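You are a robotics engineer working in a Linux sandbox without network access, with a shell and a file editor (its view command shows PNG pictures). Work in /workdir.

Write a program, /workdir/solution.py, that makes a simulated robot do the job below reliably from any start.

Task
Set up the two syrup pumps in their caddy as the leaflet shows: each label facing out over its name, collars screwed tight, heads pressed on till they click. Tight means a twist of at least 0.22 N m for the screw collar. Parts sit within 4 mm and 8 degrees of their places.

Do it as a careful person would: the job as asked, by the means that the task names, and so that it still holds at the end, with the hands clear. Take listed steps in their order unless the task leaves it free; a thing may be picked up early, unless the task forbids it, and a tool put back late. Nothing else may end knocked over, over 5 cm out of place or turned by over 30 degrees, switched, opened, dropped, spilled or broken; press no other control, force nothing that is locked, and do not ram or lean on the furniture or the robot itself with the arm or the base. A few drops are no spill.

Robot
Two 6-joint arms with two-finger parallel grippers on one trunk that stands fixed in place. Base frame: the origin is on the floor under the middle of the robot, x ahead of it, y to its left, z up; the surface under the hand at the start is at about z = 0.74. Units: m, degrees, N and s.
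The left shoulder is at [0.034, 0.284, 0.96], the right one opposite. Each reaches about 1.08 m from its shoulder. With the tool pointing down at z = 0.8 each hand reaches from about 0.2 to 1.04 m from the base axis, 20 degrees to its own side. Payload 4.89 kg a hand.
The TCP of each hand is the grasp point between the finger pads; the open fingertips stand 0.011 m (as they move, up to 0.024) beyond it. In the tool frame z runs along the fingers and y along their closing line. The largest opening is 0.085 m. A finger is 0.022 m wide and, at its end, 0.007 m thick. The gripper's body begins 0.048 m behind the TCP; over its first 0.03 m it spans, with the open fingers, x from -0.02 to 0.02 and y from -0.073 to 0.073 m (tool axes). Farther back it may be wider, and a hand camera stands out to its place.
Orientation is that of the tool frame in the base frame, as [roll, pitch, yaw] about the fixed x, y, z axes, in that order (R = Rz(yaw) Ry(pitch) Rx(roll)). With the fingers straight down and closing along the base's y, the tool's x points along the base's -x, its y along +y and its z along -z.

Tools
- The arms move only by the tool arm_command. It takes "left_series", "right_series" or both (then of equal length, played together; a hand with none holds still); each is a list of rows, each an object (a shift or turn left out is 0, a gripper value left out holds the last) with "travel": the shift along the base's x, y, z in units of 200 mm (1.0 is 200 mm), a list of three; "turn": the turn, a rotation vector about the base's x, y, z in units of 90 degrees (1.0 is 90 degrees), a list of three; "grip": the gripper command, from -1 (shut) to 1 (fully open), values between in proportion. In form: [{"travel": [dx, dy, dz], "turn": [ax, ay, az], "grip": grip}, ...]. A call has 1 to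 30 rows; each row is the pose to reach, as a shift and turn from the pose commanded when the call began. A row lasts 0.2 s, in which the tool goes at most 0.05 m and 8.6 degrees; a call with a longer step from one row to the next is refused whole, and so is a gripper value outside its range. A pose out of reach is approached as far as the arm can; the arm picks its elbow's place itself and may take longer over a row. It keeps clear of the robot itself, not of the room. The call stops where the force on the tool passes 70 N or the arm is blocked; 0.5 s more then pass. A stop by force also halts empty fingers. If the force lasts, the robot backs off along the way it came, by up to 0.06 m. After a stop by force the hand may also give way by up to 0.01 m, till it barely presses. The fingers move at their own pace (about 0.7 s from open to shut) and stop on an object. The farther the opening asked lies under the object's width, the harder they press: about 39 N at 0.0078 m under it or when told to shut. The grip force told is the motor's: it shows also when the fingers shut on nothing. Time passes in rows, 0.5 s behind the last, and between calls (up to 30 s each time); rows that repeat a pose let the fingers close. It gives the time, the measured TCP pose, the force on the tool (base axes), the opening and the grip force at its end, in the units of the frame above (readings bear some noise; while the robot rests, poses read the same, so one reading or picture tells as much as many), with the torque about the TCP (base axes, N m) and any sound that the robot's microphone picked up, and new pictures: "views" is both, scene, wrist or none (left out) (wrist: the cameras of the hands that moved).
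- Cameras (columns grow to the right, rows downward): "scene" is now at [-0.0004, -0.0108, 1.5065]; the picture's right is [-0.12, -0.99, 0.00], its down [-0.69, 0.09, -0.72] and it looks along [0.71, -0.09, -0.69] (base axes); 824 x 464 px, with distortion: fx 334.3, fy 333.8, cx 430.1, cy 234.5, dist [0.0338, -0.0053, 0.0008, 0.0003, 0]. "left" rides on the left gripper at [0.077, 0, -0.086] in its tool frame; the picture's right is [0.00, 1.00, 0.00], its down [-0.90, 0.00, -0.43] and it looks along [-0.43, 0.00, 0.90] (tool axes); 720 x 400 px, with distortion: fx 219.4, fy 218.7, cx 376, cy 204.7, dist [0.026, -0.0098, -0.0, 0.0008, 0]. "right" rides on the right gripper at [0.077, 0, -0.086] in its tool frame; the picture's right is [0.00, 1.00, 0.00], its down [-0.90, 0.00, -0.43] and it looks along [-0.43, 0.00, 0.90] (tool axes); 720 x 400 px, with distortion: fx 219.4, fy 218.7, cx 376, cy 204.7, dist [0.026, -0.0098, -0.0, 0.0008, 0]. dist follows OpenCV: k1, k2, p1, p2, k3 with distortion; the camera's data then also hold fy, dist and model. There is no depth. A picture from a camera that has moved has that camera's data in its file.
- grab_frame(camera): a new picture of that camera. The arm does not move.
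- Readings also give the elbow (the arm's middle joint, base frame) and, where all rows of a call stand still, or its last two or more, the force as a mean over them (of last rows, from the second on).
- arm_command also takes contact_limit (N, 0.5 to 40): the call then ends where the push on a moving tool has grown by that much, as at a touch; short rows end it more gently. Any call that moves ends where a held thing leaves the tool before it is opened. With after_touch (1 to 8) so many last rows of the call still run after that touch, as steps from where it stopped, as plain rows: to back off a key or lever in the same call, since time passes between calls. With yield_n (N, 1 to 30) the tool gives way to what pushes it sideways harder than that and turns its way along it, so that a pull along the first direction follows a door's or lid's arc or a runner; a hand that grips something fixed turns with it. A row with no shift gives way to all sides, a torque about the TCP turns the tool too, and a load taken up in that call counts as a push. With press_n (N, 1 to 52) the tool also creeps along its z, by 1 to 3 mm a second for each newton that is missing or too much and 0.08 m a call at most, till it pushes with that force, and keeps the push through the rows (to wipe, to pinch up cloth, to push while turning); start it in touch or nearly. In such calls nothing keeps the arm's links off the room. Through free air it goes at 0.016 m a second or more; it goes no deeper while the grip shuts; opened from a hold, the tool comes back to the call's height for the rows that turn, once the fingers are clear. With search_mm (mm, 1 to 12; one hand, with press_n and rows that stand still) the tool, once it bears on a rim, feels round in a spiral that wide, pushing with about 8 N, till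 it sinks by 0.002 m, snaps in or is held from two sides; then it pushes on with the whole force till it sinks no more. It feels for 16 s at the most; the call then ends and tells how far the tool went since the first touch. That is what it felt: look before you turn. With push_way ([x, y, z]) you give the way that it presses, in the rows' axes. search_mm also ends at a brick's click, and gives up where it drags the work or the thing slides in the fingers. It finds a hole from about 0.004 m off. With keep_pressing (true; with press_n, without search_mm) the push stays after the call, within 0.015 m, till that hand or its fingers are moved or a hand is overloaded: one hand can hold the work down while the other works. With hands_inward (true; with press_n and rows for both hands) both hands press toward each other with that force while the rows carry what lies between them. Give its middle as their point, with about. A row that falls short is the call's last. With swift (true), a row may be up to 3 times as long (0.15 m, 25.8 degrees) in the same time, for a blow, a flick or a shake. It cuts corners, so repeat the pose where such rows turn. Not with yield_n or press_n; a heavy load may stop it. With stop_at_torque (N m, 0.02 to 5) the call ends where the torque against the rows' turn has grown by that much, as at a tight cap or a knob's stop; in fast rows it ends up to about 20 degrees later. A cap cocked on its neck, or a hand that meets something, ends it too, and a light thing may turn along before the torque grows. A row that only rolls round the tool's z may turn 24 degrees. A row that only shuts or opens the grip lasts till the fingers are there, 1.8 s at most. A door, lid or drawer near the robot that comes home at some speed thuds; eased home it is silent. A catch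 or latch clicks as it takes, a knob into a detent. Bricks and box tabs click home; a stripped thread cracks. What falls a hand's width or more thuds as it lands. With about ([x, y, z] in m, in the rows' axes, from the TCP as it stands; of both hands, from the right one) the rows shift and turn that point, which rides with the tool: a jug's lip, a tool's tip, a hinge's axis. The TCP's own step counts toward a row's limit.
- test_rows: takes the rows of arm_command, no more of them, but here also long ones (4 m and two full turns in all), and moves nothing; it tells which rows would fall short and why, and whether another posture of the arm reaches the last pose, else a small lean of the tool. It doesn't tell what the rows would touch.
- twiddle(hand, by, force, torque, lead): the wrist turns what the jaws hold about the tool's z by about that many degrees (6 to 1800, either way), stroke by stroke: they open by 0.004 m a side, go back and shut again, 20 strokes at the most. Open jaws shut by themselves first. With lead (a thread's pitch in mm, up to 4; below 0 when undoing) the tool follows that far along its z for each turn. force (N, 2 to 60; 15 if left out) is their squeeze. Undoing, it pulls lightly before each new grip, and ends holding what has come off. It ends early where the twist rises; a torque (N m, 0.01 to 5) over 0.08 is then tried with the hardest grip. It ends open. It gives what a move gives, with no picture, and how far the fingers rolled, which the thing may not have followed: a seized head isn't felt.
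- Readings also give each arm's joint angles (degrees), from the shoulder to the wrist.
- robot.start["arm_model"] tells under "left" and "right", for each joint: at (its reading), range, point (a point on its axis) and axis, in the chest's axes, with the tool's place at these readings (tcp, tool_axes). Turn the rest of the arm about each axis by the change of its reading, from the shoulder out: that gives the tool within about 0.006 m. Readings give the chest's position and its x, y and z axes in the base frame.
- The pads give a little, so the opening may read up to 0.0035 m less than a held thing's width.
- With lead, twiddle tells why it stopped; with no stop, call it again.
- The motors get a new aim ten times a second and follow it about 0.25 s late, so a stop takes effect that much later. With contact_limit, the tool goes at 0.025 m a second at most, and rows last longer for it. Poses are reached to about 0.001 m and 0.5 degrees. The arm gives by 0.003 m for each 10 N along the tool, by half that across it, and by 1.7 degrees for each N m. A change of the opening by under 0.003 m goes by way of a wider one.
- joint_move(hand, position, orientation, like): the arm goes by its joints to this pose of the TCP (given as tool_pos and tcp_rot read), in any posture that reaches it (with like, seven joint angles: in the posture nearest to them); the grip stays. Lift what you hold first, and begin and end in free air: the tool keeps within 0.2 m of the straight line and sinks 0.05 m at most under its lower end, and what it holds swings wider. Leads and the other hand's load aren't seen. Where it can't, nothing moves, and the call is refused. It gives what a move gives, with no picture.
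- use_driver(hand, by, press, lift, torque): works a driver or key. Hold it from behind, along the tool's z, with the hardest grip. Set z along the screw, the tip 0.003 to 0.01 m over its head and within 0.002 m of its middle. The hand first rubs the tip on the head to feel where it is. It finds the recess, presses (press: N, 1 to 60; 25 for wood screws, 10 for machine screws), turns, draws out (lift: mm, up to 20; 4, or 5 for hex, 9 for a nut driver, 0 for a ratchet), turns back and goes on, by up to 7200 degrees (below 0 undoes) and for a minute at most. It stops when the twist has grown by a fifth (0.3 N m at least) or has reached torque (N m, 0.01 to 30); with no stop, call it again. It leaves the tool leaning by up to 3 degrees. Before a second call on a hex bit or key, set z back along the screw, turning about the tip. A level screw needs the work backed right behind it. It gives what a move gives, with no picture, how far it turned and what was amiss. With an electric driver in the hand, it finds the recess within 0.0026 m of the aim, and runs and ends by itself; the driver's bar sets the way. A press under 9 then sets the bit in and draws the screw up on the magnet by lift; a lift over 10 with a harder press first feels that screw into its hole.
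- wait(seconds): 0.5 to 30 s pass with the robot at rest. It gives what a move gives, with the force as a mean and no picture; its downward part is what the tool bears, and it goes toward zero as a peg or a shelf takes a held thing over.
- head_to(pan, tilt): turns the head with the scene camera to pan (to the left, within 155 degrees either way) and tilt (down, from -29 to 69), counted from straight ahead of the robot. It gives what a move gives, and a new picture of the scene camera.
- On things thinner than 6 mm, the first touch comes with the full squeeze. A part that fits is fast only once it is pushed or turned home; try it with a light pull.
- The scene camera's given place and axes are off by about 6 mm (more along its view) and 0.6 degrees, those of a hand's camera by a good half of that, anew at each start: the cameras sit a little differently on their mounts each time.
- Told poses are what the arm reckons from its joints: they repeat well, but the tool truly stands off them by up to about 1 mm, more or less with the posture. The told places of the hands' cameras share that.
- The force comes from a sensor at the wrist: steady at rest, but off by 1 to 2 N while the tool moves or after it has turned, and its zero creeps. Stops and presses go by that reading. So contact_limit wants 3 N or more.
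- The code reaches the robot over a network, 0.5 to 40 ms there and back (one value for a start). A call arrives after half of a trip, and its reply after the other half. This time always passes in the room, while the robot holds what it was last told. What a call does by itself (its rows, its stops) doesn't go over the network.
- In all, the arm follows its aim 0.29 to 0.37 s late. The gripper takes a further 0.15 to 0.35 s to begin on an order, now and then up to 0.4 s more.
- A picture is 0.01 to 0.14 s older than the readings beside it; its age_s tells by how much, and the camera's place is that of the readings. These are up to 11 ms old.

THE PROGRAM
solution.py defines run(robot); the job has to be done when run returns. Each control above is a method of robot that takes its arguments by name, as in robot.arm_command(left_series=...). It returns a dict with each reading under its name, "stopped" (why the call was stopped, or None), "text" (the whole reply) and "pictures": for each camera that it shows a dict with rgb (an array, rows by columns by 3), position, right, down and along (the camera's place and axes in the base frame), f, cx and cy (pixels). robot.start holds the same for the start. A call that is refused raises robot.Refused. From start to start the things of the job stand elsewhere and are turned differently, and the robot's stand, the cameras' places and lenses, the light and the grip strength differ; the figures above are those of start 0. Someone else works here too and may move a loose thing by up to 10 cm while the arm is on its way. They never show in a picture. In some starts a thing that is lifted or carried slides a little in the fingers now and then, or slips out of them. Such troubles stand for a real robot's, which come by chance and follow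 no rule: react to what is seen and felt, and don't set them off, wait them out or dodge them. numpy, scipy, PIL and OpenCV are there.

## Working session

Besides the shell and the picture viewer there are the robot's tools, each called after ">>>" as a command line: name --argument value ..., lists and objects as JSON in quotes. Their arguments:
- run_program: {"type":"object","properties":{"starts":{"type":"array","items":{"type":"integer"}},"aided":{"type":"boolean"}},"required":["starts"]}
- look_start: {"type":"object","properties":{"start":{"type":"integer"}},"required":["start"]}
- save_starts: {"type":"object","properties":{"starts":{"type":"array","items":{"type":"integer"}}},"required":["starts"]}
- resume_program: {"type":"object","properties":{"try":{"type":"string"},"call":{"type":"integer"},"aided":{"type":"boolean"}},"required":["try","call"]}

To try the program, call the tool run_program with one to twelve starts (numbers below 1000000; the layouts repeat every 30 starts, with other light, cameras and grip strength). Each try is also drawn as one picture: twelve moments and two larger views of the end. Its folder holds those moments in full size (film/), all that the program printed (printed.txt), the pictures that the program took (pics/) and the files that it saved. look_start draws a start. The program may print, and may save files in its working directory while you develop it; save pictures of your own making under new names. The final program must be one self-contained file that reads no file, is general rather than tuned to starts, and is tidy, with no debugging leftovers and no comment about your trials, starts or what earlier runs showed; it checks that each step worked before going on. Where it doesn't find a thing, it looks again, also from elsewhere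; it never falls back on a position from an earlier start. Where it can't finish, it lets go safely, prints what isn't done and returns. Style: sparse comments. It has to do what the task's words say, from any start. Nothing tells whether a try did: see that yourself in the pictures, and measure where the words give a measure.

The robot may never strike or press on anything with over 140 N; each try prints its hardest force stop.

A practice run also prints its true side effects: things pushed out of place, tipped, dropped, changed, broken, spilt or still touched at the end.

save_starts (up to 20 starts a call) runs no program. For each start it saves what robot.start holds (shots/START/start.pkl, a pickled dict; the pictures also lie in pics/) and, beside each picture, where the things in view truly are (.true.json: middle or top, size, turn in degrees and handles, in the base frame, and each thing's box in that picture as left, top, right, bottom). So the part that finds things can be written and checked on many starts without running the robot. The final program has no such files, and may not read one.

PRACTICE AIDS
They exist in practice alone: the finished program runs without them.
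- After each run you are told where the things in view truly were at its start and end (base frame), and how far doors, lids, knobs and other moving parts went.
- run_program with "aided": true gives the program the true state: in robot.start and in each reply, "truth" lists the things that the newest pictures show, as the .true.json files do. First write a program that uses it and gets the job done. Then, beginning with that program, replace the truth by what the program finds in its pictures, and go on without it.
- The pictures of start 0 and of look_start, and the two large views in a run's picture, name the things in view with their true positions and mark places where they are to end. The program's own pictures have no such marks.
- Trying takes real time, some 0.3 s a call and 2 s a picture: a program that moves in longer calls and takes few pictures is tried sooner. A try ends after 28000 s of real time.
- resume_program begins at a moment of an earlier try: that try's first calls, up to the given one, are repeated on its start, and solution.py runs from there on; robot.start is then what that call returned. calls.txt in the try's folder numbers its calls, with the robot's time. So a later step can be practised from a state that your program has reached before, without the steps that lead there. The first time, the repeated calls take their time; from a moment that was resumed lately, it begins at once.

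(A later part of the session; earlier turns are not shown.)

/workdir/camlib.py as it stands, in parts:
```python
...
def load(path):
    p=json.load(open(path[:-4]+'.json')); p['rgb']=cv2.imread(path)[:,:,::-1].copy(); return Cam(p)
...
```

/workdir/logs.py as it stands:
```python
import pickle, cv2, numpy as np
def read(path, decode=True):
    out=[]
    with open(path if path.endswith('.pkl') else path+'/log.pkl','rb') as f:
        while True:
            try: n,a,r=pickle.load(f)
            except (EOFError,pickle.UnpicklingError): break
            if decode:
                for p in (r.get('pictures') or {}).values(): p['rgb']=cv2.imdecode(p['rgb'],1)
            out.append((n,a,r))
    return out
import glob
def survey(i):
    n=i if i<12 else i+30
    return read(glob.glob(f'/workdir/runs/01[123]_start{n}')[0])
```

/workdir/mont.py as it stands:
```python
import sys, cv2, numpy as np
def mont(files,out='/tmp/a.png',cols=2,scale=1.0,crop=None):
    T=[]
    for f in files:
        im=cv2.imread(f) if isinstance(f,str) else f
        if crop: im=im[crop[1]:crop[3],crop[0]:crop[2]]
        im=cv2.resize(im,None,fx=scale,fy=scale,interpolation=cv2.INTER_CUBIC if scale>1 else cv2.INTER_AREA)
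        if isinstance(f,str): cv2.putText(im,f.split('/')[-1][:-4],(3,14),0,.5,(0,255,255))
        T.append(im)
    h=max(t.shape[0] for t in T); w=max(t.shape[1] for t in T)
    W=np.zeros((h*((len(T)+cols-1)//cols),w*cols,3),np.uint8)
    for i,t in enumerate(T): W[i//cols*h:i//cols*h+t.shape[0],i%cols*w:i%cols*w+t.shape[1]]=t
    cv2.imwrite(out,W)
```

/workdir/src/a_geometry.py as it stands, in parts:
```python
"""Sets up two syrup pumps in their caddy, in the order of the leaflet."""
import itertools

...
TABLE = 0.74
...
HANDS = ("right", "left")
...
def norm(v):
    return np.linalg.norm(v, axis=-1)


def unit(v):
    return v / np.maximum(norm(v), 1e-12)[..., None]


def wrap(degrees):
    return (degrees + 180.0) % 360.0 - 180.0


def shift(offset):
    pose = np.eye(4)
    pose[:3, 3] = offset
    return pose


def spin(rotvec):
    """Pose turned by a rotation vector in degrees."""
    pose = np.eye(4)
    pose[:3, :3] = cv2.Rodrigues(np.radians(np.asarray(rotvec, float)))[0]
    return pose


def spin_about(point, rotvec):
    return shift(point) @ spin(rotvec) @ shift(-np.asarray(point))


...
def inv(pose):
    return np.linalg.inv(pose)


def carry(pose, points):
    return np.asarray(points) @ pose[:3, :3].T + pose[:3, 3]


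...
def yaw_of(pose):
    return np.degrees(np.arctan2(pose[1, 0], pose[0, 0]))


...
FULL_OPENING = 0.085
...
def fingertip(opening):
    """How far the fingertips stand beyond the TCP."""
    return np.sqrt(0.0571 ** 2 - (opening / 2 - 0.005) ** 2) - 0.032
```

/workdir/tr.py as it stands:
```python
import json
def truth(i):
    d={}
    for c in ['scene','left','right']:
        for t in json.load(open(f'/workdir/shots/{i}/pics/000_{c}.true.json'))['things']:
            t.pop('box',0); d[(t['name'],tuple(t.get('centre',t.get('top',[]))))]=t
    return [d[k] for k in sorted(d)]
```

View /tmp/a.png

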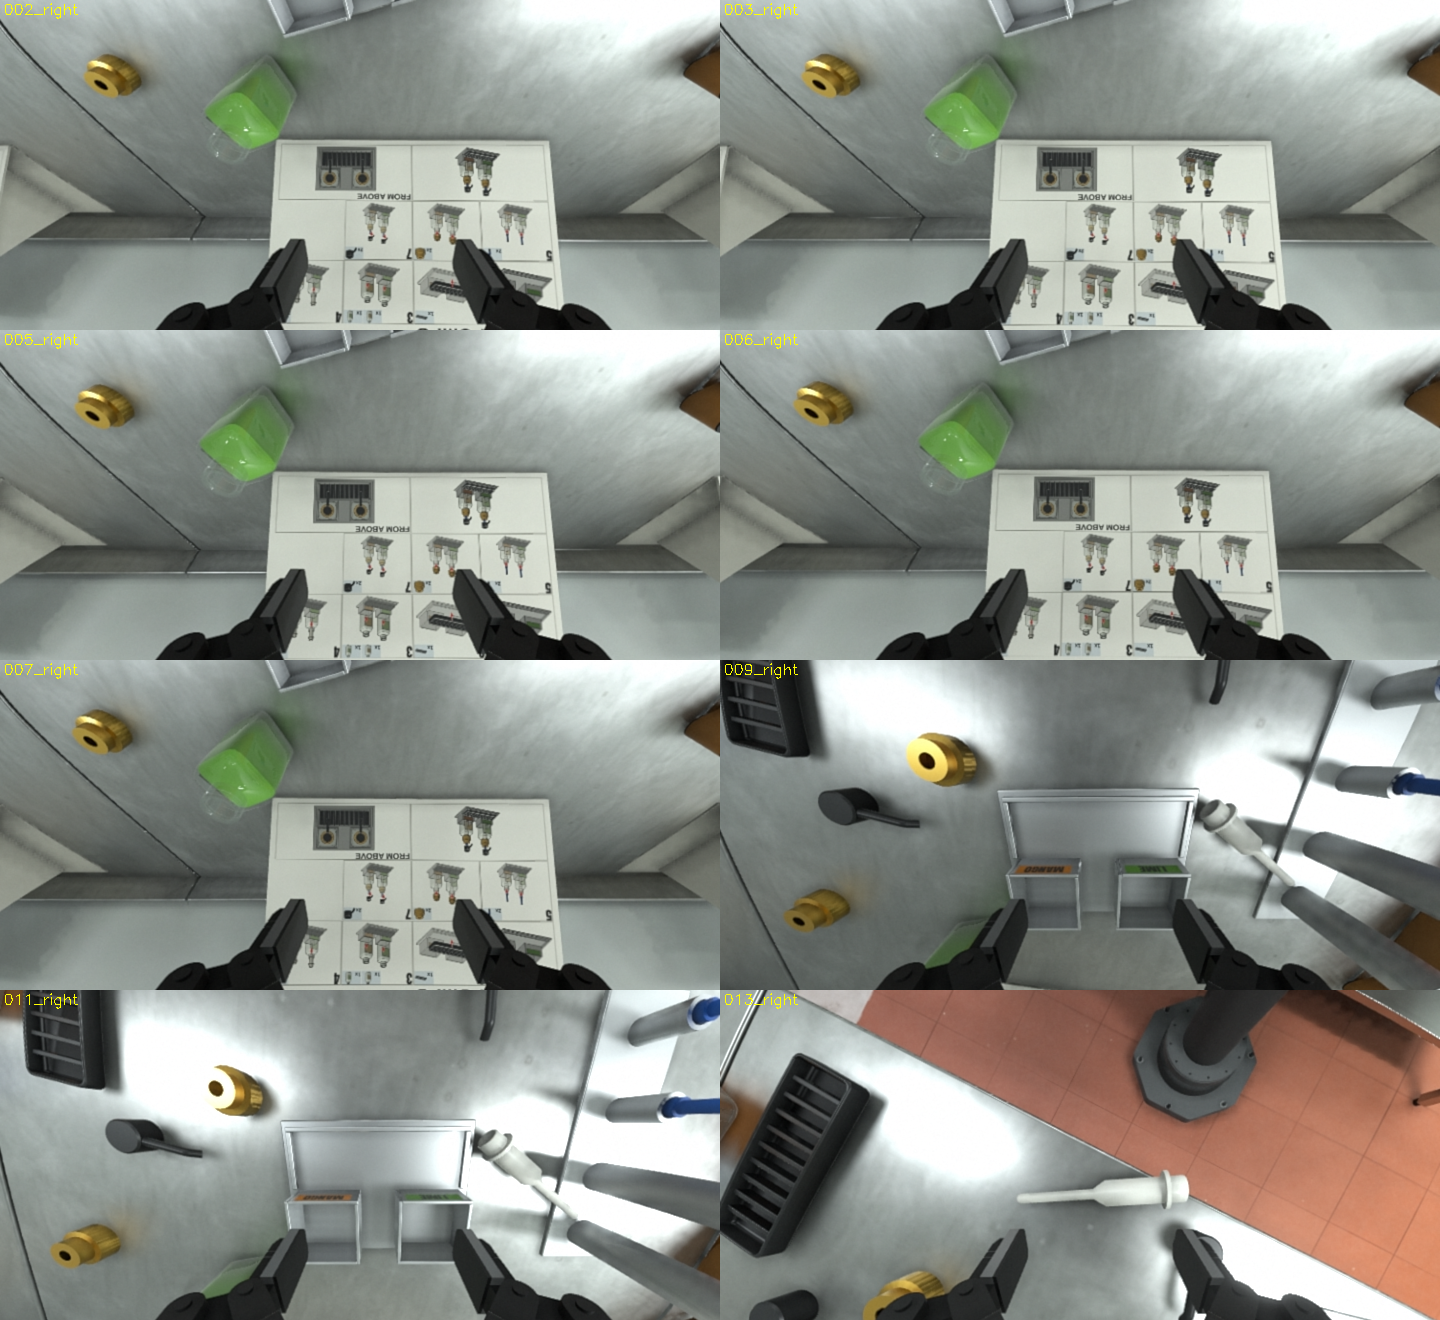

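```bash
cd /workdir && cat > src/b_parts.py <<'E'


# ---------------------------------------------------------------- shapes

MM = 0.001


def at(x=0.0, y=0.0, z=0.0):
    return shift(np.array([x, y, z]) * MM)


class Solid:
    """Convex piece: a rounded rectangle drawn out along z, perhaps tapering. Sizes in mm."""

    def __init__(self, colour, width, depth, low, high, frame=at(), corner=0.0, taper=(1, 1)):
        self.colour, self.corner = colour, corner * MM
        self.half = np.array([width, depth, high - low]) * MM / 2
        self.pose = frame @ at(z=(low + high) / 2)
        outline = []
        for quarter, sign in enumerate([(1, 1), (-1, 1), (-1, -1), (1, -1)]):
            for angle in np.radians(90 * quarter + np.linspace(0, 90, 7 if corner else 1)):
                outline.append(sign * (self.half[:2] - self.corner)
                               + self.corner * np.array([np.cos(angle), np.sin(angle)]))
        outline = np.array(outline)
        outline = outline[norm(outline - np.roll(outline, 1, 0)) > 1e-6]
        foot, top = (carry(self.pose, np.c_[outline * scale, np.full(len(outline), end * self.half[2])])
                     for scale, end in zip(taper, (-1, 1)))
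        self.corners = np.r_[foot, top]
        sides = unit(np.cross(np.roll(foot, -1, 0) - foot, top - foot))
        up = np.tile(self.pose[:3, 2], (len(foot), 1))
        self.normals = np.r_[sides, -up[:1], up[:1]]
        self.offsets = (self.normals * np.r_[foot, foot[:1], top[:1]]).sum(1)

        starts, ends = np.r_[foot, foot, top], np.r_[top, np.roll(foot, -1, 0), np.roll(top, -1, 0)]
        counts = np.maximum(1, np.round(norm(ends - starts) / 0.004)).astype(int)
        index = np.repeat(np.arange(len(counts)), counts)
        steps = ((ends - starts) / counts[:, None])[index]
        middles = starts[index] + steps * (np.concatenate([np.arange(c) for c in counts])[:, None] + 0.5)
        # For each bit of edge: its middle, its extent and the normals of the two faces that meet there.
        self.edges = np.stack([middles, steps, np.r_[sides, sides, sides][index],
                               np.r_[np.roll(sides, 1, 0), -up, up][index]], 1)

    @functools.cached_property
    def skin(self):
        """Points spread over the surface."""
        spacing = np.clip(self.half.min(), 0.006, 0.012)
        axes = [np.linspace(-h, h, int(np.ceil(2 * h / spacing)) + 1) for h in self.half]
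        points = np.stack(np.meshgrid(*axes), -1).reshape(-1, 3)
        points = points[(np.abs(points) > self.half - 1e-9).any(1)]
        core = np.clip(points[:, :2], self.corner - self.half[:2], self.half[:2] - self.corner)
        rest = points[:, :2] - core
        points[:, :2] = core + unit(rest) * np.minimum(norm(rest), self.corner)[:, None]
        return carry(self.pose, points)


def outside(local, half, corner):
    """Signed distance of points from a solid, in its own frame."""
    excess = np.abs(local) - half
    flat = excess[..., :2] + np.asarray(corner)[..., None]
    across = norm(np.maximum(flat, 0)) + np.minimum(flat.max(-1), 0) - corner
    along = excess[..., 2]
    return np.hypot(np.maximum(across, 0), np.maximum(along, 0)) + np.minimum(np.maximum(across, along), 0)


def rod(colour, diameter, low, high, frame=at(), taper=(1, 1)):
    return Solid(colour, diameter, diameter, low, high, frame, diameter / 2, taper)


def bar(colour, width, thickness, start, end, corner=0.0):
    """Solid between two points (y, z)."""
    dy, dz = np.subtract(end, start)
    frame = at(0, *start) @ spin(X * np.degrees(np.arctan2(-dy, dz)))
    return Solid(colour, width, thickness, 0, np.hypot(dy, dz), frame, corner)


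def pocket_walls(x):
    return [Solid("steel", 63, 2.5, 8, 45, at(x, 30) @ spin(Z * turn) @ at(y=30.25)) for turn in (0, 90, 180, 270)]


def bottle(syrup):
    return [Solid(syrup, 52, 52, 3, 88, corner=10), Solid("label", 36, 0.4, 38, 72, at(y=-28.2)),
            Solid("glass", 56, 56, 0, 100, corner=12), rod("glass", 46, 100, 110), rod("glass", 31, 110, 132)]


SHAPES = {
    "caddy": [Solid("steel", 184, 138, 0, 8), *pocket_walls(-50), *pocket_walls(50),
              Solid("steel", 168, 2.5, 8, 11, at(y=-59.75)),
              *[Solid("steel", 2.5, 57, 8, 11, at(x, -30)) for x in (-82.75, 82.75)]],
    "catcher": [Solid("black", 160, 54, 0, 17, corner=7)],
    "lime": bottle("green"),
    "mango": bottle("orange"),
    "barrel": [rod("white", 8, 0, 63), rod("white", 21, 63, 73, taper=(0.38, 1)), rod("white", 21, 73, 134),
               rod("white", 30, 119, 122)],
    "plunger": [rod("blue", 14, 0, 44), rod("blue", 10, 44, 92)],
    "collar": [rod("gold", 40, 0, 20), rod("gold", 30, 20, 33), rod("hole", 12, 32.9, 33.1)],
    "head": [rod("black", 30, 0, 24), bar("black", 8, 8, (-14, 17), (-46, 17), 4),
             bar("black", 8, 8, (-46, 17), (-59, 10), 4)],
    "stand": [Solid("steel", 70, 250, 0, 6), *[rod("steel", 22, 6, 45, at(y=y)) for y in (-93, -31)],
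              *[rod("steel", 30, 6, 126, at(y=y)) for y in (31, 93)],
              *[rod("hole", 23, 125.9, 126.1, at(y=y)) for y in (31, 93)]],
    "leaflet": [bar("paper", 420, 3, (-95, 0), (95, 265))],
}


@functools.lru_cache(None)
def gripper(opening_mm):
    """The hand in the tool frame: fingers first, then body, camera and wrist."""
    half, tip = opening_mm / 2, fingertip(opening_mm * MM) / MM
    knee = np.array([55, -63.5]) + np.array([7, -23.5]) * opening_mm * MM / FULL_OPENING
    solids = []
    for side in (-1, 1):
        solids += [Solid("hand", 22, 7, tip - 37.5, tip, at(y=side * (half + 3.5))),
                   Solid("hand", 15, 6, tip - 45, tip - 8, at(y=side * (half + 10))),
                   bar("hand", 39, 14, (side * 13, -77), (side * (half + 10), tip - 41)),
                   bar("hand", 27, 13, (side * knee[0], knee[1]), (side * (half + 25), tip - 46))]
    return solids + [Solid("hand", 40, 42, -60, -48), Solid("hand", 75, 85, -150, -58, corner=35),
                     Solid("camera", 70, 60, -135, -75, at(x=78), corner=15), rod("camera", 95, -290, -150)]


class Thing:
    """Something on the table; a part that has been fitted knows what it sits on."""

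    def __init__(self, kind, pose, solids=None):
        self.kind, self.pose, self.solids = kind, pose, solids or SHAPES[kind]
        self.support = None
        corners = np.concatenate([solid.corners for solid in self.solids])
        self.middle = (corners.min(0) + corners.max(0)) / 2
        self.radius = norm(corners - self.middle).max()

    @property
    def centre(self):
        return carry(self.pose, self.middle)

    def moved(self, pose):
        twin = copy.copy(self)
        twin.pose = pose
        return twin

    def distance(self, points):
        return np.min([outside(carry(inv(self.pose @ solid.pose), points), solid.half, solid.corner)
                       for solid in self.solids], 0)
E
sed -i 's/^import itertools$/import copy\nimport functools\nimport itertools/' src/a_geometry.py
cat > src/c_vision.py <<'E'


# ---------------------------------------------------------------- pictures

CAMERA = shift([0.0768, 0, -0.0859]) @ spin(-Y * 25.5) @ spin(Z * 90)
# Straight stretches of the open hand's outline, in mm of the tool frame.
HAND_OUTLINE = np.array([
    [10.81, 43.01, 7.21, 10.58, 48.07, 7.72], [-5.43, 42.64, 10.98, 7.44, 42.53, 10.57],
    [-10.94, 42.49, -21.65, -11.51, 42.9, 9.82], [7.26, 55.55, -2.41, 7.16, 55.64, -19.85],
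    [16.43, 21.78, -58.11, 16.33, 30.25, -48.21], [17.09, 38.28, -57.01, 16.8, 32.9, -63.39],
    [-11.78, 60.91, -47.31, -10.54, 61.36, -37.98], [12.04, 73.5, -40.98, 12.1, 70.99, -60.11],
    [10.02, 6.12, -48.95, 9.87, 10.16, -48.45], [10.79, -1.19, -51.23, 9.73, 2.66, -49.93],
    [7.13, 60.8, -31.54, 7.02, 65.59, -33.17]]).reshape(-1, 2, 3) * MM
SCATTER = np.random.default_rng(0).standard_normal((1200, 6)) * np.linspace(0, 1.3, 1200)[:, None] ** 0.3


def ramp(value, low, high):
    return np.clip((value - low) / (high - low), 0, 1)


def likeness(colour, rgb):
    """How much pixels look like a colour, from 0 to 1."""
    red, green, blue = (rgb[..., k] + 4 for k in range(3))
    top, least = np.maximum(np.maximum(red, green), blue), np.minimum(np.minimum(red, green), blue)
    vivid = 1 - least / top
    if colour in ("black", "hole"):
        return ramp(top, 95, 60) * ramp(top - least, 40, 20)
    if colour == "green":
        return ramp(1 - np.maximum(red, blue) / green, 0.1, 0.25)
    if colour == "blue":
        return ramp(1 - red / blue, 0.15, 0.4)
    if colour in ("orange", "gold"):
        hue = (green - blue) / np.maximum(red - blue, 1)
        return ramp(1 - blue / red, 0.25, 0.5) * ramp(hue, 0.25, 0.4) * ramp(hue, 1.2, 1.0)
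    if colour in ("white", "paper", "label"):
        return ramp(least, 70, 190) * ramp(vivid, 0.35, 0.2)
    if colour == "vivid":
        return np.maximum(ramp(vivid, 0.2, 0.3) * ramp(top, 30, 50), ramp(1 - 2 * red / (green + blue), 0.07, 0.12))
    return ramp(vivid, 0.5, 0.3)


def sample(image, pixels):
    flat = np.nan_to_num(pixels).reshape(len(pixels), -1, 2).astype(np.float32)
    values = cv2.remap(image, flat, None, cv2.INTER_CUBIC, borderMode=cv2.BORDER_REPLICATE)
    return values.reshape(pixels.shape[:-1] + image.shape[2:]).astype(np.float32)


class View:
    """A picture of a hand camera, free of distortion and colour cast."""

    def __init__(self, picture, tool, mount, opening, held=None):
        self.tool, self.mount, self.opening, self.held = tool, mount, opening, held
        self.lens = np.array([[picture["f"], 0, picture["cx"]],
                              [0, picture.get("fy", picture["f"]), picture["cy"]], [0, 0, 1]])
        raw = np.asarray(picture["rgb"], np.float32)
        self.size = np.array(raw.shape[1::-1])
        source = cv2.initUndistortRectifyMap(self.lens, np.asarray(picture.get("dist", np.zeros(5)), float), None,
                                             self.lens, tuple(self.size), cv2.CV_32FC2)[0]
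        self.framed = ((source > 2) & (source < self.size - 3)).all(-1)
        some = raw[::4, ::4].reshape(-1, 3)
        grey = some[(np.ptp(some, axis=1) < 0.25 * some.max(1)) & (some[:, 1] > 60) & (some[:, 1] < 190)]
        cast = np.median(grey / grey.mean(1, keepdims=True), 0) if len(grey) else np.ones(3)
        self.rgb = np.clip(cv2.remap(raw, source, None, cv2.INTER_CUBIC) / cast, 0, 255).astype(np.uint8)

    @property
    def pose(self):
        return self.tool @ self.mount

    @property
    def eye(self):
        return self.pose[:3, 3]

    def pixels(self, local):
        return local[..., :2] / np.maximum(local[..., 2:], 0.004) * np.diag(self.lens)[:2] + self.lens[:2, 2]

    def project(self, points):
        return self.pixels(carry(inv(self.pose), points))

    def cover(self, things, margin):
        """Mask of the pixels that these things take up."""
        mask = np.zeros(self.framed.shape, np.uint8)
        for thing in things:
            for solid in thing.solids:
                local = carry(inv(self.pose) @ thing.pose, solid.corners)
                if solid.colour != "camera" and local[:, 2].max() > 0.01:
                    cv2.fillConvexPoly(mask, cv2.convexHull(np.round(self.pixels(local)).astype(np.int32)), 1)
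        return cv2.dilate(mask, np.ones((2 * margin + 1,) * 2, np.uint8)) > 0

    @functools.cached_property
    def free(self):
        return self.framed & ~self.cover([Thing("hand", self.tool, gripper(round(self.opening / MM)))], 5)

    def shows(self, points):
        column, row = np.moveaxis(np.clip(np.round(self.project(points)), 0, self.size - 1).astype(int), -1, 0)
        return self.free[row, column]

    def crossings(self, points, things):
        """For the lines of sight through points: where they enter and leave each solid (0 at the point, 1 at the eye)."""
        solids = [(thing.pose, solid) for thing in things for solid in thing.solids if solid.colour != "glass"]
        normals = [solid.normals @ pose[:3, :3].T for pose, solid in solids]
        offsets = np.concatenate([solid.offsets + n @ pose[:3, 3] for n, (pose, solid) in zip(normals, solids)])
        first = np.cumsum([0] + [len(n) for n in normals[:-1]])
        normals = np.concatenate(normals)
        height = (points @ normals.T - offsets + 0.0001).astype(np.float32)
        slope = ((self.eye - points) @ normals.T + 1e-9).astype(np.float32)
        where = -height / slope
        enter = np.maximum.reduceat(np.where(slope < 0, where, -np.inf), first, 1)
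        leave = np.minimum.reduceat(np.where(slope > 0, where, np.inf), first, 1)
        return enter, leave, np.array([solid.colour for _, solid in solids])

    def in_the_way(self, thing, others):
        sight = thing.centre - self.eye
        others = [*others, self.held] if self.held else others
        return [other for other in others
                if norm(np.cross(other.centre - self.eye, unit(sight))) < other.radius + thing.radius]


def twist(change, pivot):
    """Small move: a shift and a turn in radians about the pivot."""
    return shift(change[:3]) @ spin_about(pivot, np.degrees(change[3:6]))


class Edges:
    """Model edges in one picture, with the picture's edges that lie across each of them."""

    STEP = 0.5

    def __init__(self, view, points, tangents, outward, colours, pivot, reach):
        pixels = view.project(points)
        along = view.project(points + tangents / 2) - view.project(points - tangents / 2)
        across = unit(along)[:, ::-1] * [1, -1]
        across *= np.sign(((view.project(points + outward * 1e-4) - pixels) * across).sum(1) + 1e-12)[:, None]
        self.weight = np.minimum(norm(along), 5.0) / 5
        slope = np.stack([((view.project(points + axis * 1e-5) - pixels) * across).sum(1) / 1e-5
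                          for axis in (X, Y, Z)], 1)
        self.jacobian = np.c_[slope, np.cross(points - pivot, slope)]

        offsets = np.arange(-reach - 2, reach + 2.01, self.STEP)
        spots = pixels[:, None] + across[:, None] * offsets[:, None]
        profile = np.mean([sample(view.rgb, spots + side * unit(along)[:, None]) for side in (-1, 0, 1)], 0)
        contrast = norm(profile[:, 4:-2] - profile[:, 2:-4])
        before, here, after = contrast[:, :-2], contrast[:, 1:-1], contrast[:, 2:]
        self.strength = ((here > before) & (here >= after)) * here ** 2 / (here ** 2 + 20.0 ** 2)
        self.offset = offsets[4:-4] + self.STEP * np.clip(
            (after - before) / np.maximum(4 * here - 2 * before - 2 * after, 1e-3), -0.5, 0.5)
        for colour in set(colours):
            rows = colours == colour
            like = likeness(colour.lstrip("~"), profile[rows])
            inner, outer = like[:, :-8], like[:, 8:]
            if colour[0] == "~" or colour == "steel":
                self.strength[rows] *= np.maximum(inner, outer)
            elif colour in ("white", "paper", "label"):
                self.strength[rows] *= ramp(inner, 0.0, 0.6)
            elif colour in ("black", "hole"):
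                self.strength[rows] *= (0.3 + 0.7 * inner) * (profile[rows, 5:-3] > profile[rows, 3:-5])[..., 1]
            else:
                self.strength[rows] *= ramp(inner - outer, 0.0, 0.5)
        best = np.argsort(-self.strength, 1)[:, :2 + int(reach) // 3]
        self.strength, self.offset = (np.take_along_axis(a, best, 1) for a in (self.strength, self.offset))


def best_change(edges, freedom):
    """The move within the freedom (6 x n, one standard deviation a column) that lays the edges best.

    Also gives how well each edge is then matched."""
    jacobian, weight, strength, offset = (np.concatenate([getattr(e, name) for e in edges])
                                          for name in ("jacobian", "weight", "strength", "offset"))
    jacobian = jacobian @ freedom
    count = freedom.shape[1]

    def match(shifts, blur):
        return strength * np.exp(-0.5 * ((offset - shifts[:, None]) / blur) ** 2)

    grid = np.arange(-40, 41) * 0.5
    some = np.arange(0, len(weight), 1 + len(weight) // 700)
    table = (strength[some, None] * np.exp(-0.5 * ((offset[some, None] - grid[:, None]) / 1.2) ** 2)).max(2)
    trials = SCATTER[:, :count]
    cells = np.clip(np.round(trials @ jacobian[some].T * 2) + 40, 0, 80).astype(int)
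    scores = table[np.arange(len(some)), cells] @ weight[some] - 0.3 * (trials ** 2).sum(1)
    results = []
    for change in trials[np.argsort(-scores)[:3]]:
        for blur in (1.5, 1.2, 1.0, 0.8, 0.7, 0.7, 0.7):
            share = match(jacobian @ change, blur)
            aim = (share * offset).sum(1) / (share.sum(1) + 1e-9)
            trust = weight * share.max(1)
            change = np.linalg.solve(jacobian.T @ (jacobian * trust[:, None]) + 0.5 * np.eye(count),
                                     jacobian.T @ (trust * aim))
        matched = match(jacobian @ change, 0.9).max(1)
        results.append((weight @ matched - 0.3 * change @ change, freedom @ change, matched))
    return max(results, key=lambda result: result[0])[1:]


def visible_edges(thing, view, others):
    """Edges of the thing that the view shows; the colours of those inside its outline begin with ~."""
    solids = [solid for solid in thing.solids if solid.colour not in ("glass", "label")]
    colours = np.concatenate([[solid.colour] * len(solid.edges) for solid in solids])
    points, tangents, one, other = np.moveaxis(np.concatenate([s.edges for s in solids]) @ thing.pose[:3, :3].T, 1, 0)
    points = points + thing.pose[:3, 3]
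    sight = view.eye - points
    faces = ((one * sight).sum(1) > 0).astype(int) + ((other * sight).sum(1) > 0)
    keep = np.flatnonzero((faces == 1) | ((faces == 2) & ((one * other).sum(1) < 0.7)))
    keep = keep[view.shows(points[keep]) & (norm(sight[keep]) < 0.6)]
    if len(keep) < 4:
        return None
    enter, leave, crossed = view.crossings(points[keep], [thing, *view.in_the_way(thing, others)])
    hidden = ((enter < leave) & (leave > 0) & (enter < 1)).any(1)
    inner = (faces[keep] == 2) | ((enter < leave) & (crossed == colours[keep, None])).any(1)
    colours = np.where(inner, np.char.add("~", colours[keep]), colours[keep])[~hidden]
    keep = keep[~hidden]
    return (points[keep], tangents[keep], (one + other)[keep], colours) if len(keep) >= 4 else None


def freedom(*ways):
    """Columns for best_change from (axis, mm) shifts and (axis, degrees, "turn") turns."""
    return np.array([np.r_[0 * axis, axis * np.radians(amount)] if turn else np.r_[axis * amount * MM, 0 * axis]
                     for axis, amount, *turn in ways]).T


def fit(thing, views, others, ways, reach=10):
    """The thing laid onto the pictures, the share of its outline that is matched, and how much of it is seen."""
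    quality = seen = 0.0
    for scale, span in ((1.0, reach), (0.3, 4)):
        edges, outline = [], []
        for view in views:
            found = visible_edges(thing, view, others)
            if found:
                edges.append(Edges(view, *found, thing.centre, span))
                outline.append(~np.char.startswith(found[3], "~") | (found[3] == "~steel"))
        if not edges:
            return thing, 0.0, 0.0
        change, matched = best_change(edges, ways * scale)
        thing = thing.moved(twist(change, thing.centre) @ thing.pose)
        weight = np.concatenate([e.weight for e in edges]) * np.concatenate(outline)
        seen = weight.sum()
        quality = weight @ matched / max(seen, 1e-6)
    return thing, quality, seen


def find_mount(views):
    """Where the camera truly sits on the hand, from the outline of the open fingers."""
    view = copy.copy(views[0])
    view.rgb, view.tool, view.mount = np.mean([v.rgb for v in views], 0).astype(np.float32), np.eye(4), CAMERA
    ends = np.r_[HAND_OUTLINE, HAND_OUTLINE[:, ::-1] * [1, -1, 1]]
    share = np.linspace(0, 1, 7)[:, None]
    points = (ends[:, :1] * (1 - share) + ends[:, 1:] * share).reshape(-1, 3)
    tangents = np.repeat((ends[:, 1] - ends[:, 0]) / 6, 7, 0)
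    outward = np.cross(tangents, points - view.eye)
    bright = cv2.GaussianBlur(np.clip(view.rgb[..., 1], 45, 90), (0, 0), 2.0)
    across = unit(view.project(points + outward * 0.01) - view.project(points))
    shifts = np.array(list(itertools.product(range(-8, 9), range(-8, 9), range(-14, 15, 2)))) * MM
    pixels = view.pixels(carry(inv(CAMERA), points) - shifts[:, None])
    contrast = (sample(bright, pixels + 2.5 * across) - sample(bright, pixels - 2.5 * across)).sum(1)
    view.mount = CAMERA @ shift(shifts[contrast.argmax()])
    ways = freedom(*[(axis, 3) for axis in (X, Y, Z)], *[(axis, 0.6, "turn") for axis in (X, Y, Z)])
    for span in (6, 3):
        shown = view.project(points)[:, 1] < view.size[1] - 8
        edges = Edges(view, points[shown], tangents[shown], outward[shown], np.full(shown.sum(), "black"),
                      view.eye, span)
        view.mount = inv(twist(best_change([edges], ways)[0], view.eye)) @ view.mount
    return view.mount
E
cat > dev.py <<'E'
"""Offline helpers: loads the source modules into one namespace."""
import glob, time, sys
for f in sorted(glob.glob('/workdir/src/[a-z]_*.py')): exec(compile(open(f).read(), f, 'exec'))
from logs import read, survey as survey_log
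from mont import mont
from tr import truth as start_truth
np.set_printoptions(precision=2, suppress=True, linewidth=200)
KIND={'syrup caddy':'caddy','drip catcher':'catcher','lime syrup bottle':'lime','mango syrup bottle':'mango','pump barrel':'barrel','pump plunger':'plunger','screw collar':'collar','pump head':'head','drying stand':'stand','syrup pump leaflet':'leaflet'}
def tool_reading(r,h):
    T=shift(r[h+'_tool_pos']); T[:3,:3]=Rotation.from_euler('xyz',r[h+'_tcp_rot'],degrees=True).as_matrix(); return T
def tool_camera(p):
    T=shift(p['position']); T[:3,:3]=Rotation.from_matrix(np.array([p['right'],p['down'],p['along']]).T).as_matrix(); return T@inv(CAMERA)
def views_of(L,source='camera',cal=True):
    out={}
    for h in HANDS:
        V=[View(r['pictures'][h], tool_camera(r['pictures'][h]) if source=='camera' else tool_reading(r,h), CAMERA, .085) for n,a,r in L if h in r['pictures']]
        if cal:
            M=find_mount(V)
            for v in V: v.mount=M
        out[h]=V
    return out
MID={'caddy':(0,0,22.5),'catcher':(0,0,8.5),'lime':(0,0,66),'mango':(0,0,66),'barrel':(0,0,67),'plunger':(0,0,46),'collar':(0,0,16.5),'head':(0,-23,12),'stand':(0,0,63),'leaflet':(0,0,132.5)}
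def true_things(T):
    out=[]
    for t in T:
        k=KIND.get(t['name'])
        if not k or any(o.kind==k and norm(o.true_centre-t['centre'])<.004 for o in out): continue
        P=shift(t['centre'])@spin(Z*t['yaw'])@shift(-np.array(MID[k])*MM)
        if k not in('barrel','plunger') and abs(P[2,3]-TABLE)<.0012: P[2,3]=TABLE
        o=Thing(k,P); o.true_centre=np.array(t['centre']); o.tilt=t['tilt']; out.append(o)
    return out
def survey_truth(i,L): return true_things([t for l in L for t in l[2].get('truth',[])]+start_truth(i))
def overlay(view,thing,others=(),zoom=4,pad=12,size=None):
    f=visible_edges(thing,view,list(others))
    if not f: return None
    u=view.project(f[0]); a=np.maximum(u.min(0).astype(int)-pad,0); b=u.max(0).astype(int)+pad
    if size: zoom=size/max(b-a)
    im=cv2.resize(view.rgb[a[1]:b[1],a[0]:b[0],::-1],None,fx=zoom,fy=zoom,interpolation=cv2.INTER_CUBIC)
    for p,c in zip(u,f[3]):
        q=np.round((p-a+.5)*zoom-.5).astype(int); cv2.circle(im,tuple(map(int,q)),1,(255,0,255) if c[0]=='~' else (0,0,255),-1)
    return im
E
cat > t1.py <<'E'
from dev import *
import pickle
FLAT=freedom((X,3),(Y,3),(Z,2,'turn'))
res={}
for src in('camera','tool'):
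  for i in range(0,30,3):
    L=survey_log(i); V=views_of(L,src); T=[t for t in survey_truth(i,L) if t.kind not in('barrel','leaflet')]
    for t in T:
        for h in HANDS:
            f,q,s=fit(t,V[h],[o for o in T if o is not t],FLAT)
            if s>20: res.setdefault((t.kind,src),[]).append([*(f.centre-t.centre)[:2]*1000,wrap(yaw_of(f.pose)-yaw_of(t.pose)),q,s])
for k in sorted(res):
    a=np.array(res[k]); print(k,len(a),'mean',a.mean(0),'sd',a.std(0)[:4])
E
time python t1.py
```

```text
('caddy', 'camera') 20 mean [   0.2    -0.17    0.03    0.58 2261.69] sd [0.91 1.08 0.32 0.05]
('caddy', 'tool') 20 mean [   0.41    0.03    0.04    0.58 2262.1 ] sd [0.76 0.69 0.32 0.05]
('catcher', 'camera') 20 mean [ -0.01  -0.41  -0.01   0.49 277.05] sd [0.95 1.45 0.36 0.05]
('catcher', 'tool') 20 mean [  0.02  -0.16   0.01   0.49 277.37] sd [0.69 1.24 0.33 0.06]
('collar', 'camera') 40 mean [  0.08  -0.11   0.01   0.52 112.06] sd [0.92 1.06 0.18 0.12]
('collar', 'tool') 40 mean [  0.16   0.12   0.01   0.52 111.93] sd [0.55 0.79 0.16 0.12]
('head', 'camera') 39 mean [  0.14  -0.24  -0.05   0.61 109.21] sd [0.87 0.89 0.68 0.17]
('head', 'tool') 39 mean [  0.16  -0.04  -0.11   0.61 109.32] sd [0.42 0.8  0.68 0.17]
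('lime', 'camera') 20 mean [ -0.15   0.35   0.07   0.24 155.45] sd [1.06 1.08 0.88 0.07]
('lime', 'tool') 20 mean [  0.01   0.58  -0.03   0.25 155.57] sd [0.87 0.98 0.89 0.07]
('mango', 'camera') 20 mean [  0.14   0.1   -0.07   0.28 184.23] sd [1.22 1.58 1.17 0.07]
('mango', 'tool') 20 mean [  0.25   0.27  -0.07   0.28 185.6 ] sd [1.04 1.4  1.14 0.07]
('plunger', 'camera') 39 mean [-0.04 -0.55 -0.02  0.7  60.09] sd [0.98 1.04 0.16 0.11]
('plunger', 'tool') 39 mean [ 0.01 -0.52  0.01  0.71 60.03] sd [0.66 0.58 0.17 0.11]
('stand', 'camera') 20 mean [   0.01   -0.05    0.01    0.63 1028.91] sd [1.01 1.22 0.28 0.06]
('stand', 'tool') 20 mean [   0.14    0.22    0.      0.64 1030.16] sd [0.49 0.9  0.29 0.06]
real	0m59.395s
user	1m41.166s
sys	0m5.056s
```

```bash
cd /workdir && cat >> dev.py <<'E'
def file_view(path,mount,opening=.085):
    import json
    p=json.load(open(path[:-4]+'.json')); p['rgb']=cv2.imread(path)[:,:,::-1].copy()
    return View(p,tool_camera(p),mount,opening)
E
cat > t2.py <<'E'
from dev import *
FLAT=freedom((X,3),(Y,3),(Z,2,'turn'))
L=survey_log(0); V=views_of(L,'tool'); T=[t for t in survey_truth(0,L) if t.kind not in('barrel','leaflet')]
W=[file_view(f,V['right' if 'right' in f else 'left'][0].mount) for f in sorted(glob.glob('runs/003_start0/pics/*t.png'))[6:]]
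ims=[]
for k in sys.argv[1:]:
    c=[]
    for t in T:
        if t.kind==k:
            O=[o for o in T if o is not t]
            for v in W:
                f,q,s=fit(t,[v],O,FLAT); c.append((s,q,f,v,O))
    c.sort(key=lambda x:-x[0])
    for s,q,f,v,O in c[:3]: ims.append(overlay(v,f,O,size=480)); print(k,round(s),round(q,2))
mont(ims,'/tmp/a.png',3)
E
python t2.py lime mango head
```

```text
lime 54 0.14Traceback (most recent call last):
  File "/workdir/t2.py", line 14, in <module>
    for s,q,f,v,O in c[:3]: ims.append(overlay(v,f,O,size=480)); print(k,round(s),round(q,2))
                                       ~~~~~~~^^^^^^^^^^^^^^^^
  File "/workdir/dev.py", line 38, in overlay
    im=cv2.resize(view.rgb[a[1]:b[1],a[0]:b[0],::-1],None,fx=zoom,fy=zoom,interpolation=cv2.INTER_CUBIC)
cv2.error: OpenCV(4.12.0) /io/opencv/modules/imgproc/src/resize.cpp:4208: error: (-215:Assertion failed) !ssize.empty() in function 'resize'
```

View /tmp/a.png

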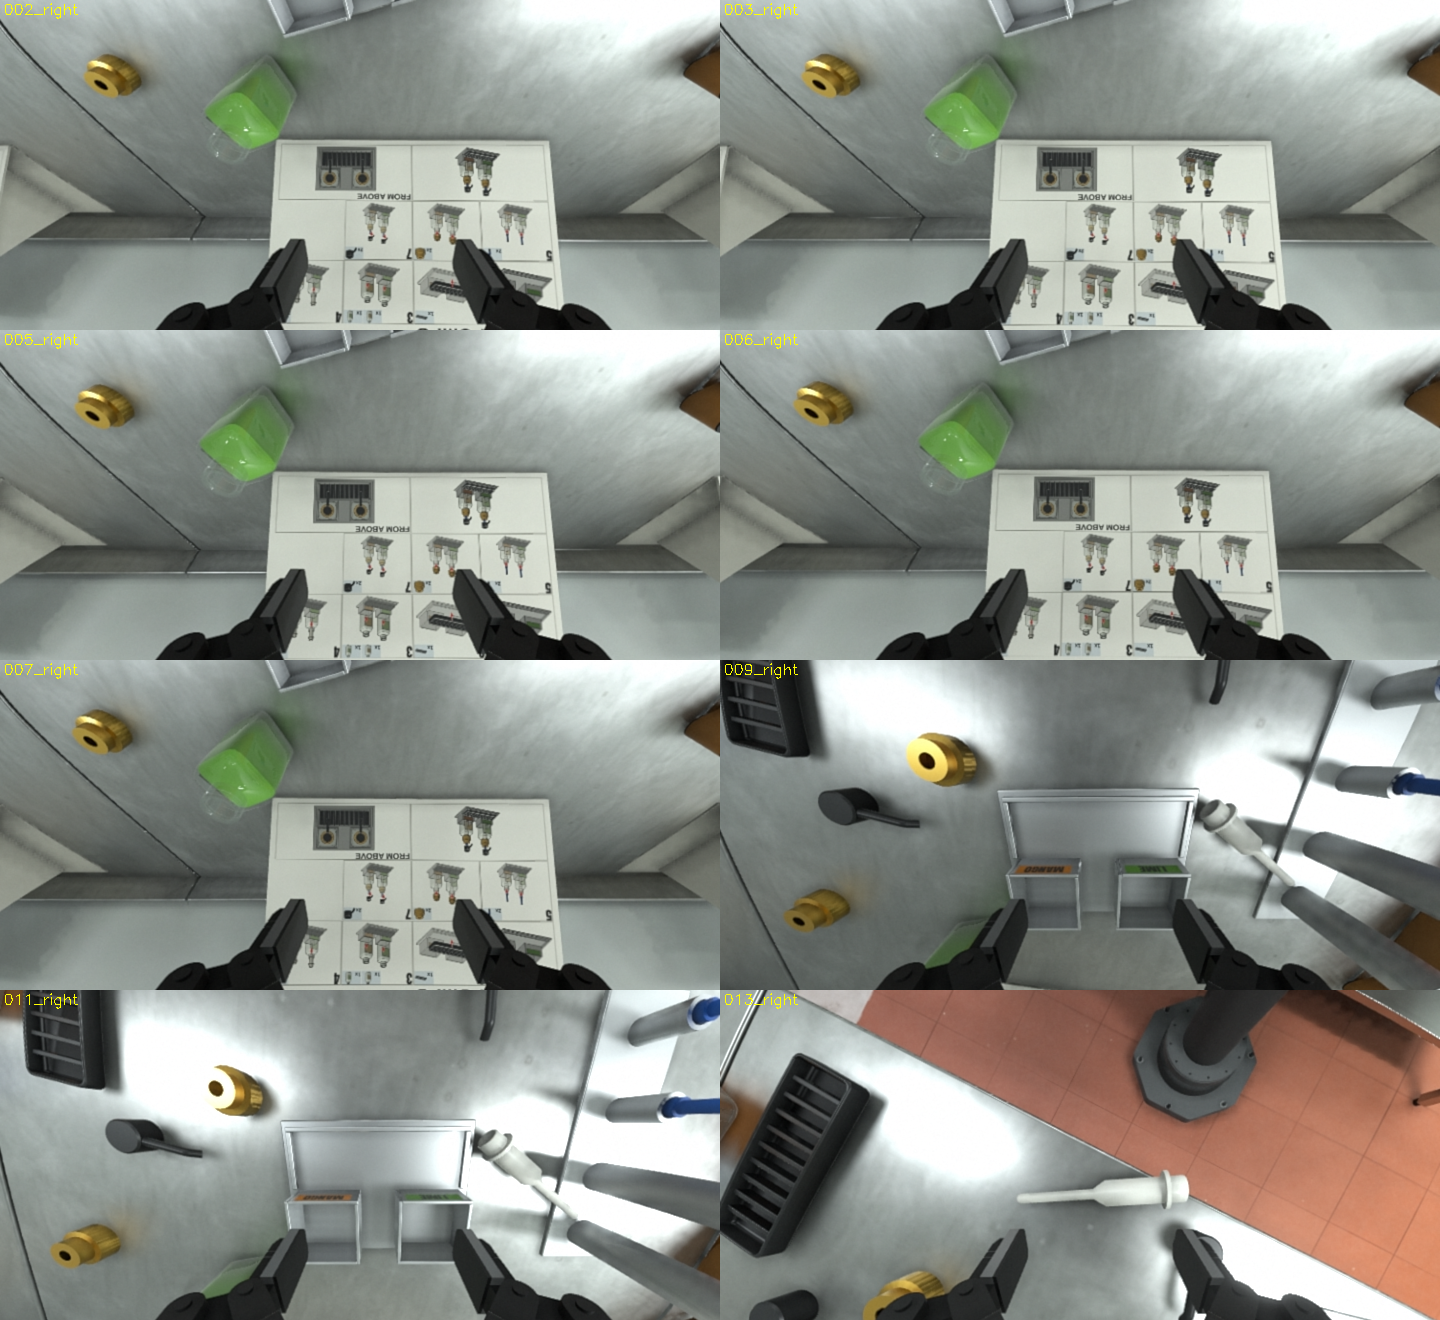

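```bash
cd /workdir && python - <<'E'
p='src/c_vision.py'; s=open(p).read()
s=s.replace("self.framed = ((source > 2) & (source < self.size - 3)).all(-1)","self.framed = np.pad(((source > 2) & (source < self.size - 3)).all(-1)[3:-3, 3:-3], 3)")
open(p,'w').write(s)
E
rm /tmp/a.png; python t2.py lime mango head
```

```text
lime 54 0.14
lime 27 0.42
lime 11 0.59
mango 86 0.22
mango 55 0.36
mango 40 0.42
head 51 0.57
head 51 0.68
head 49 0.61
```

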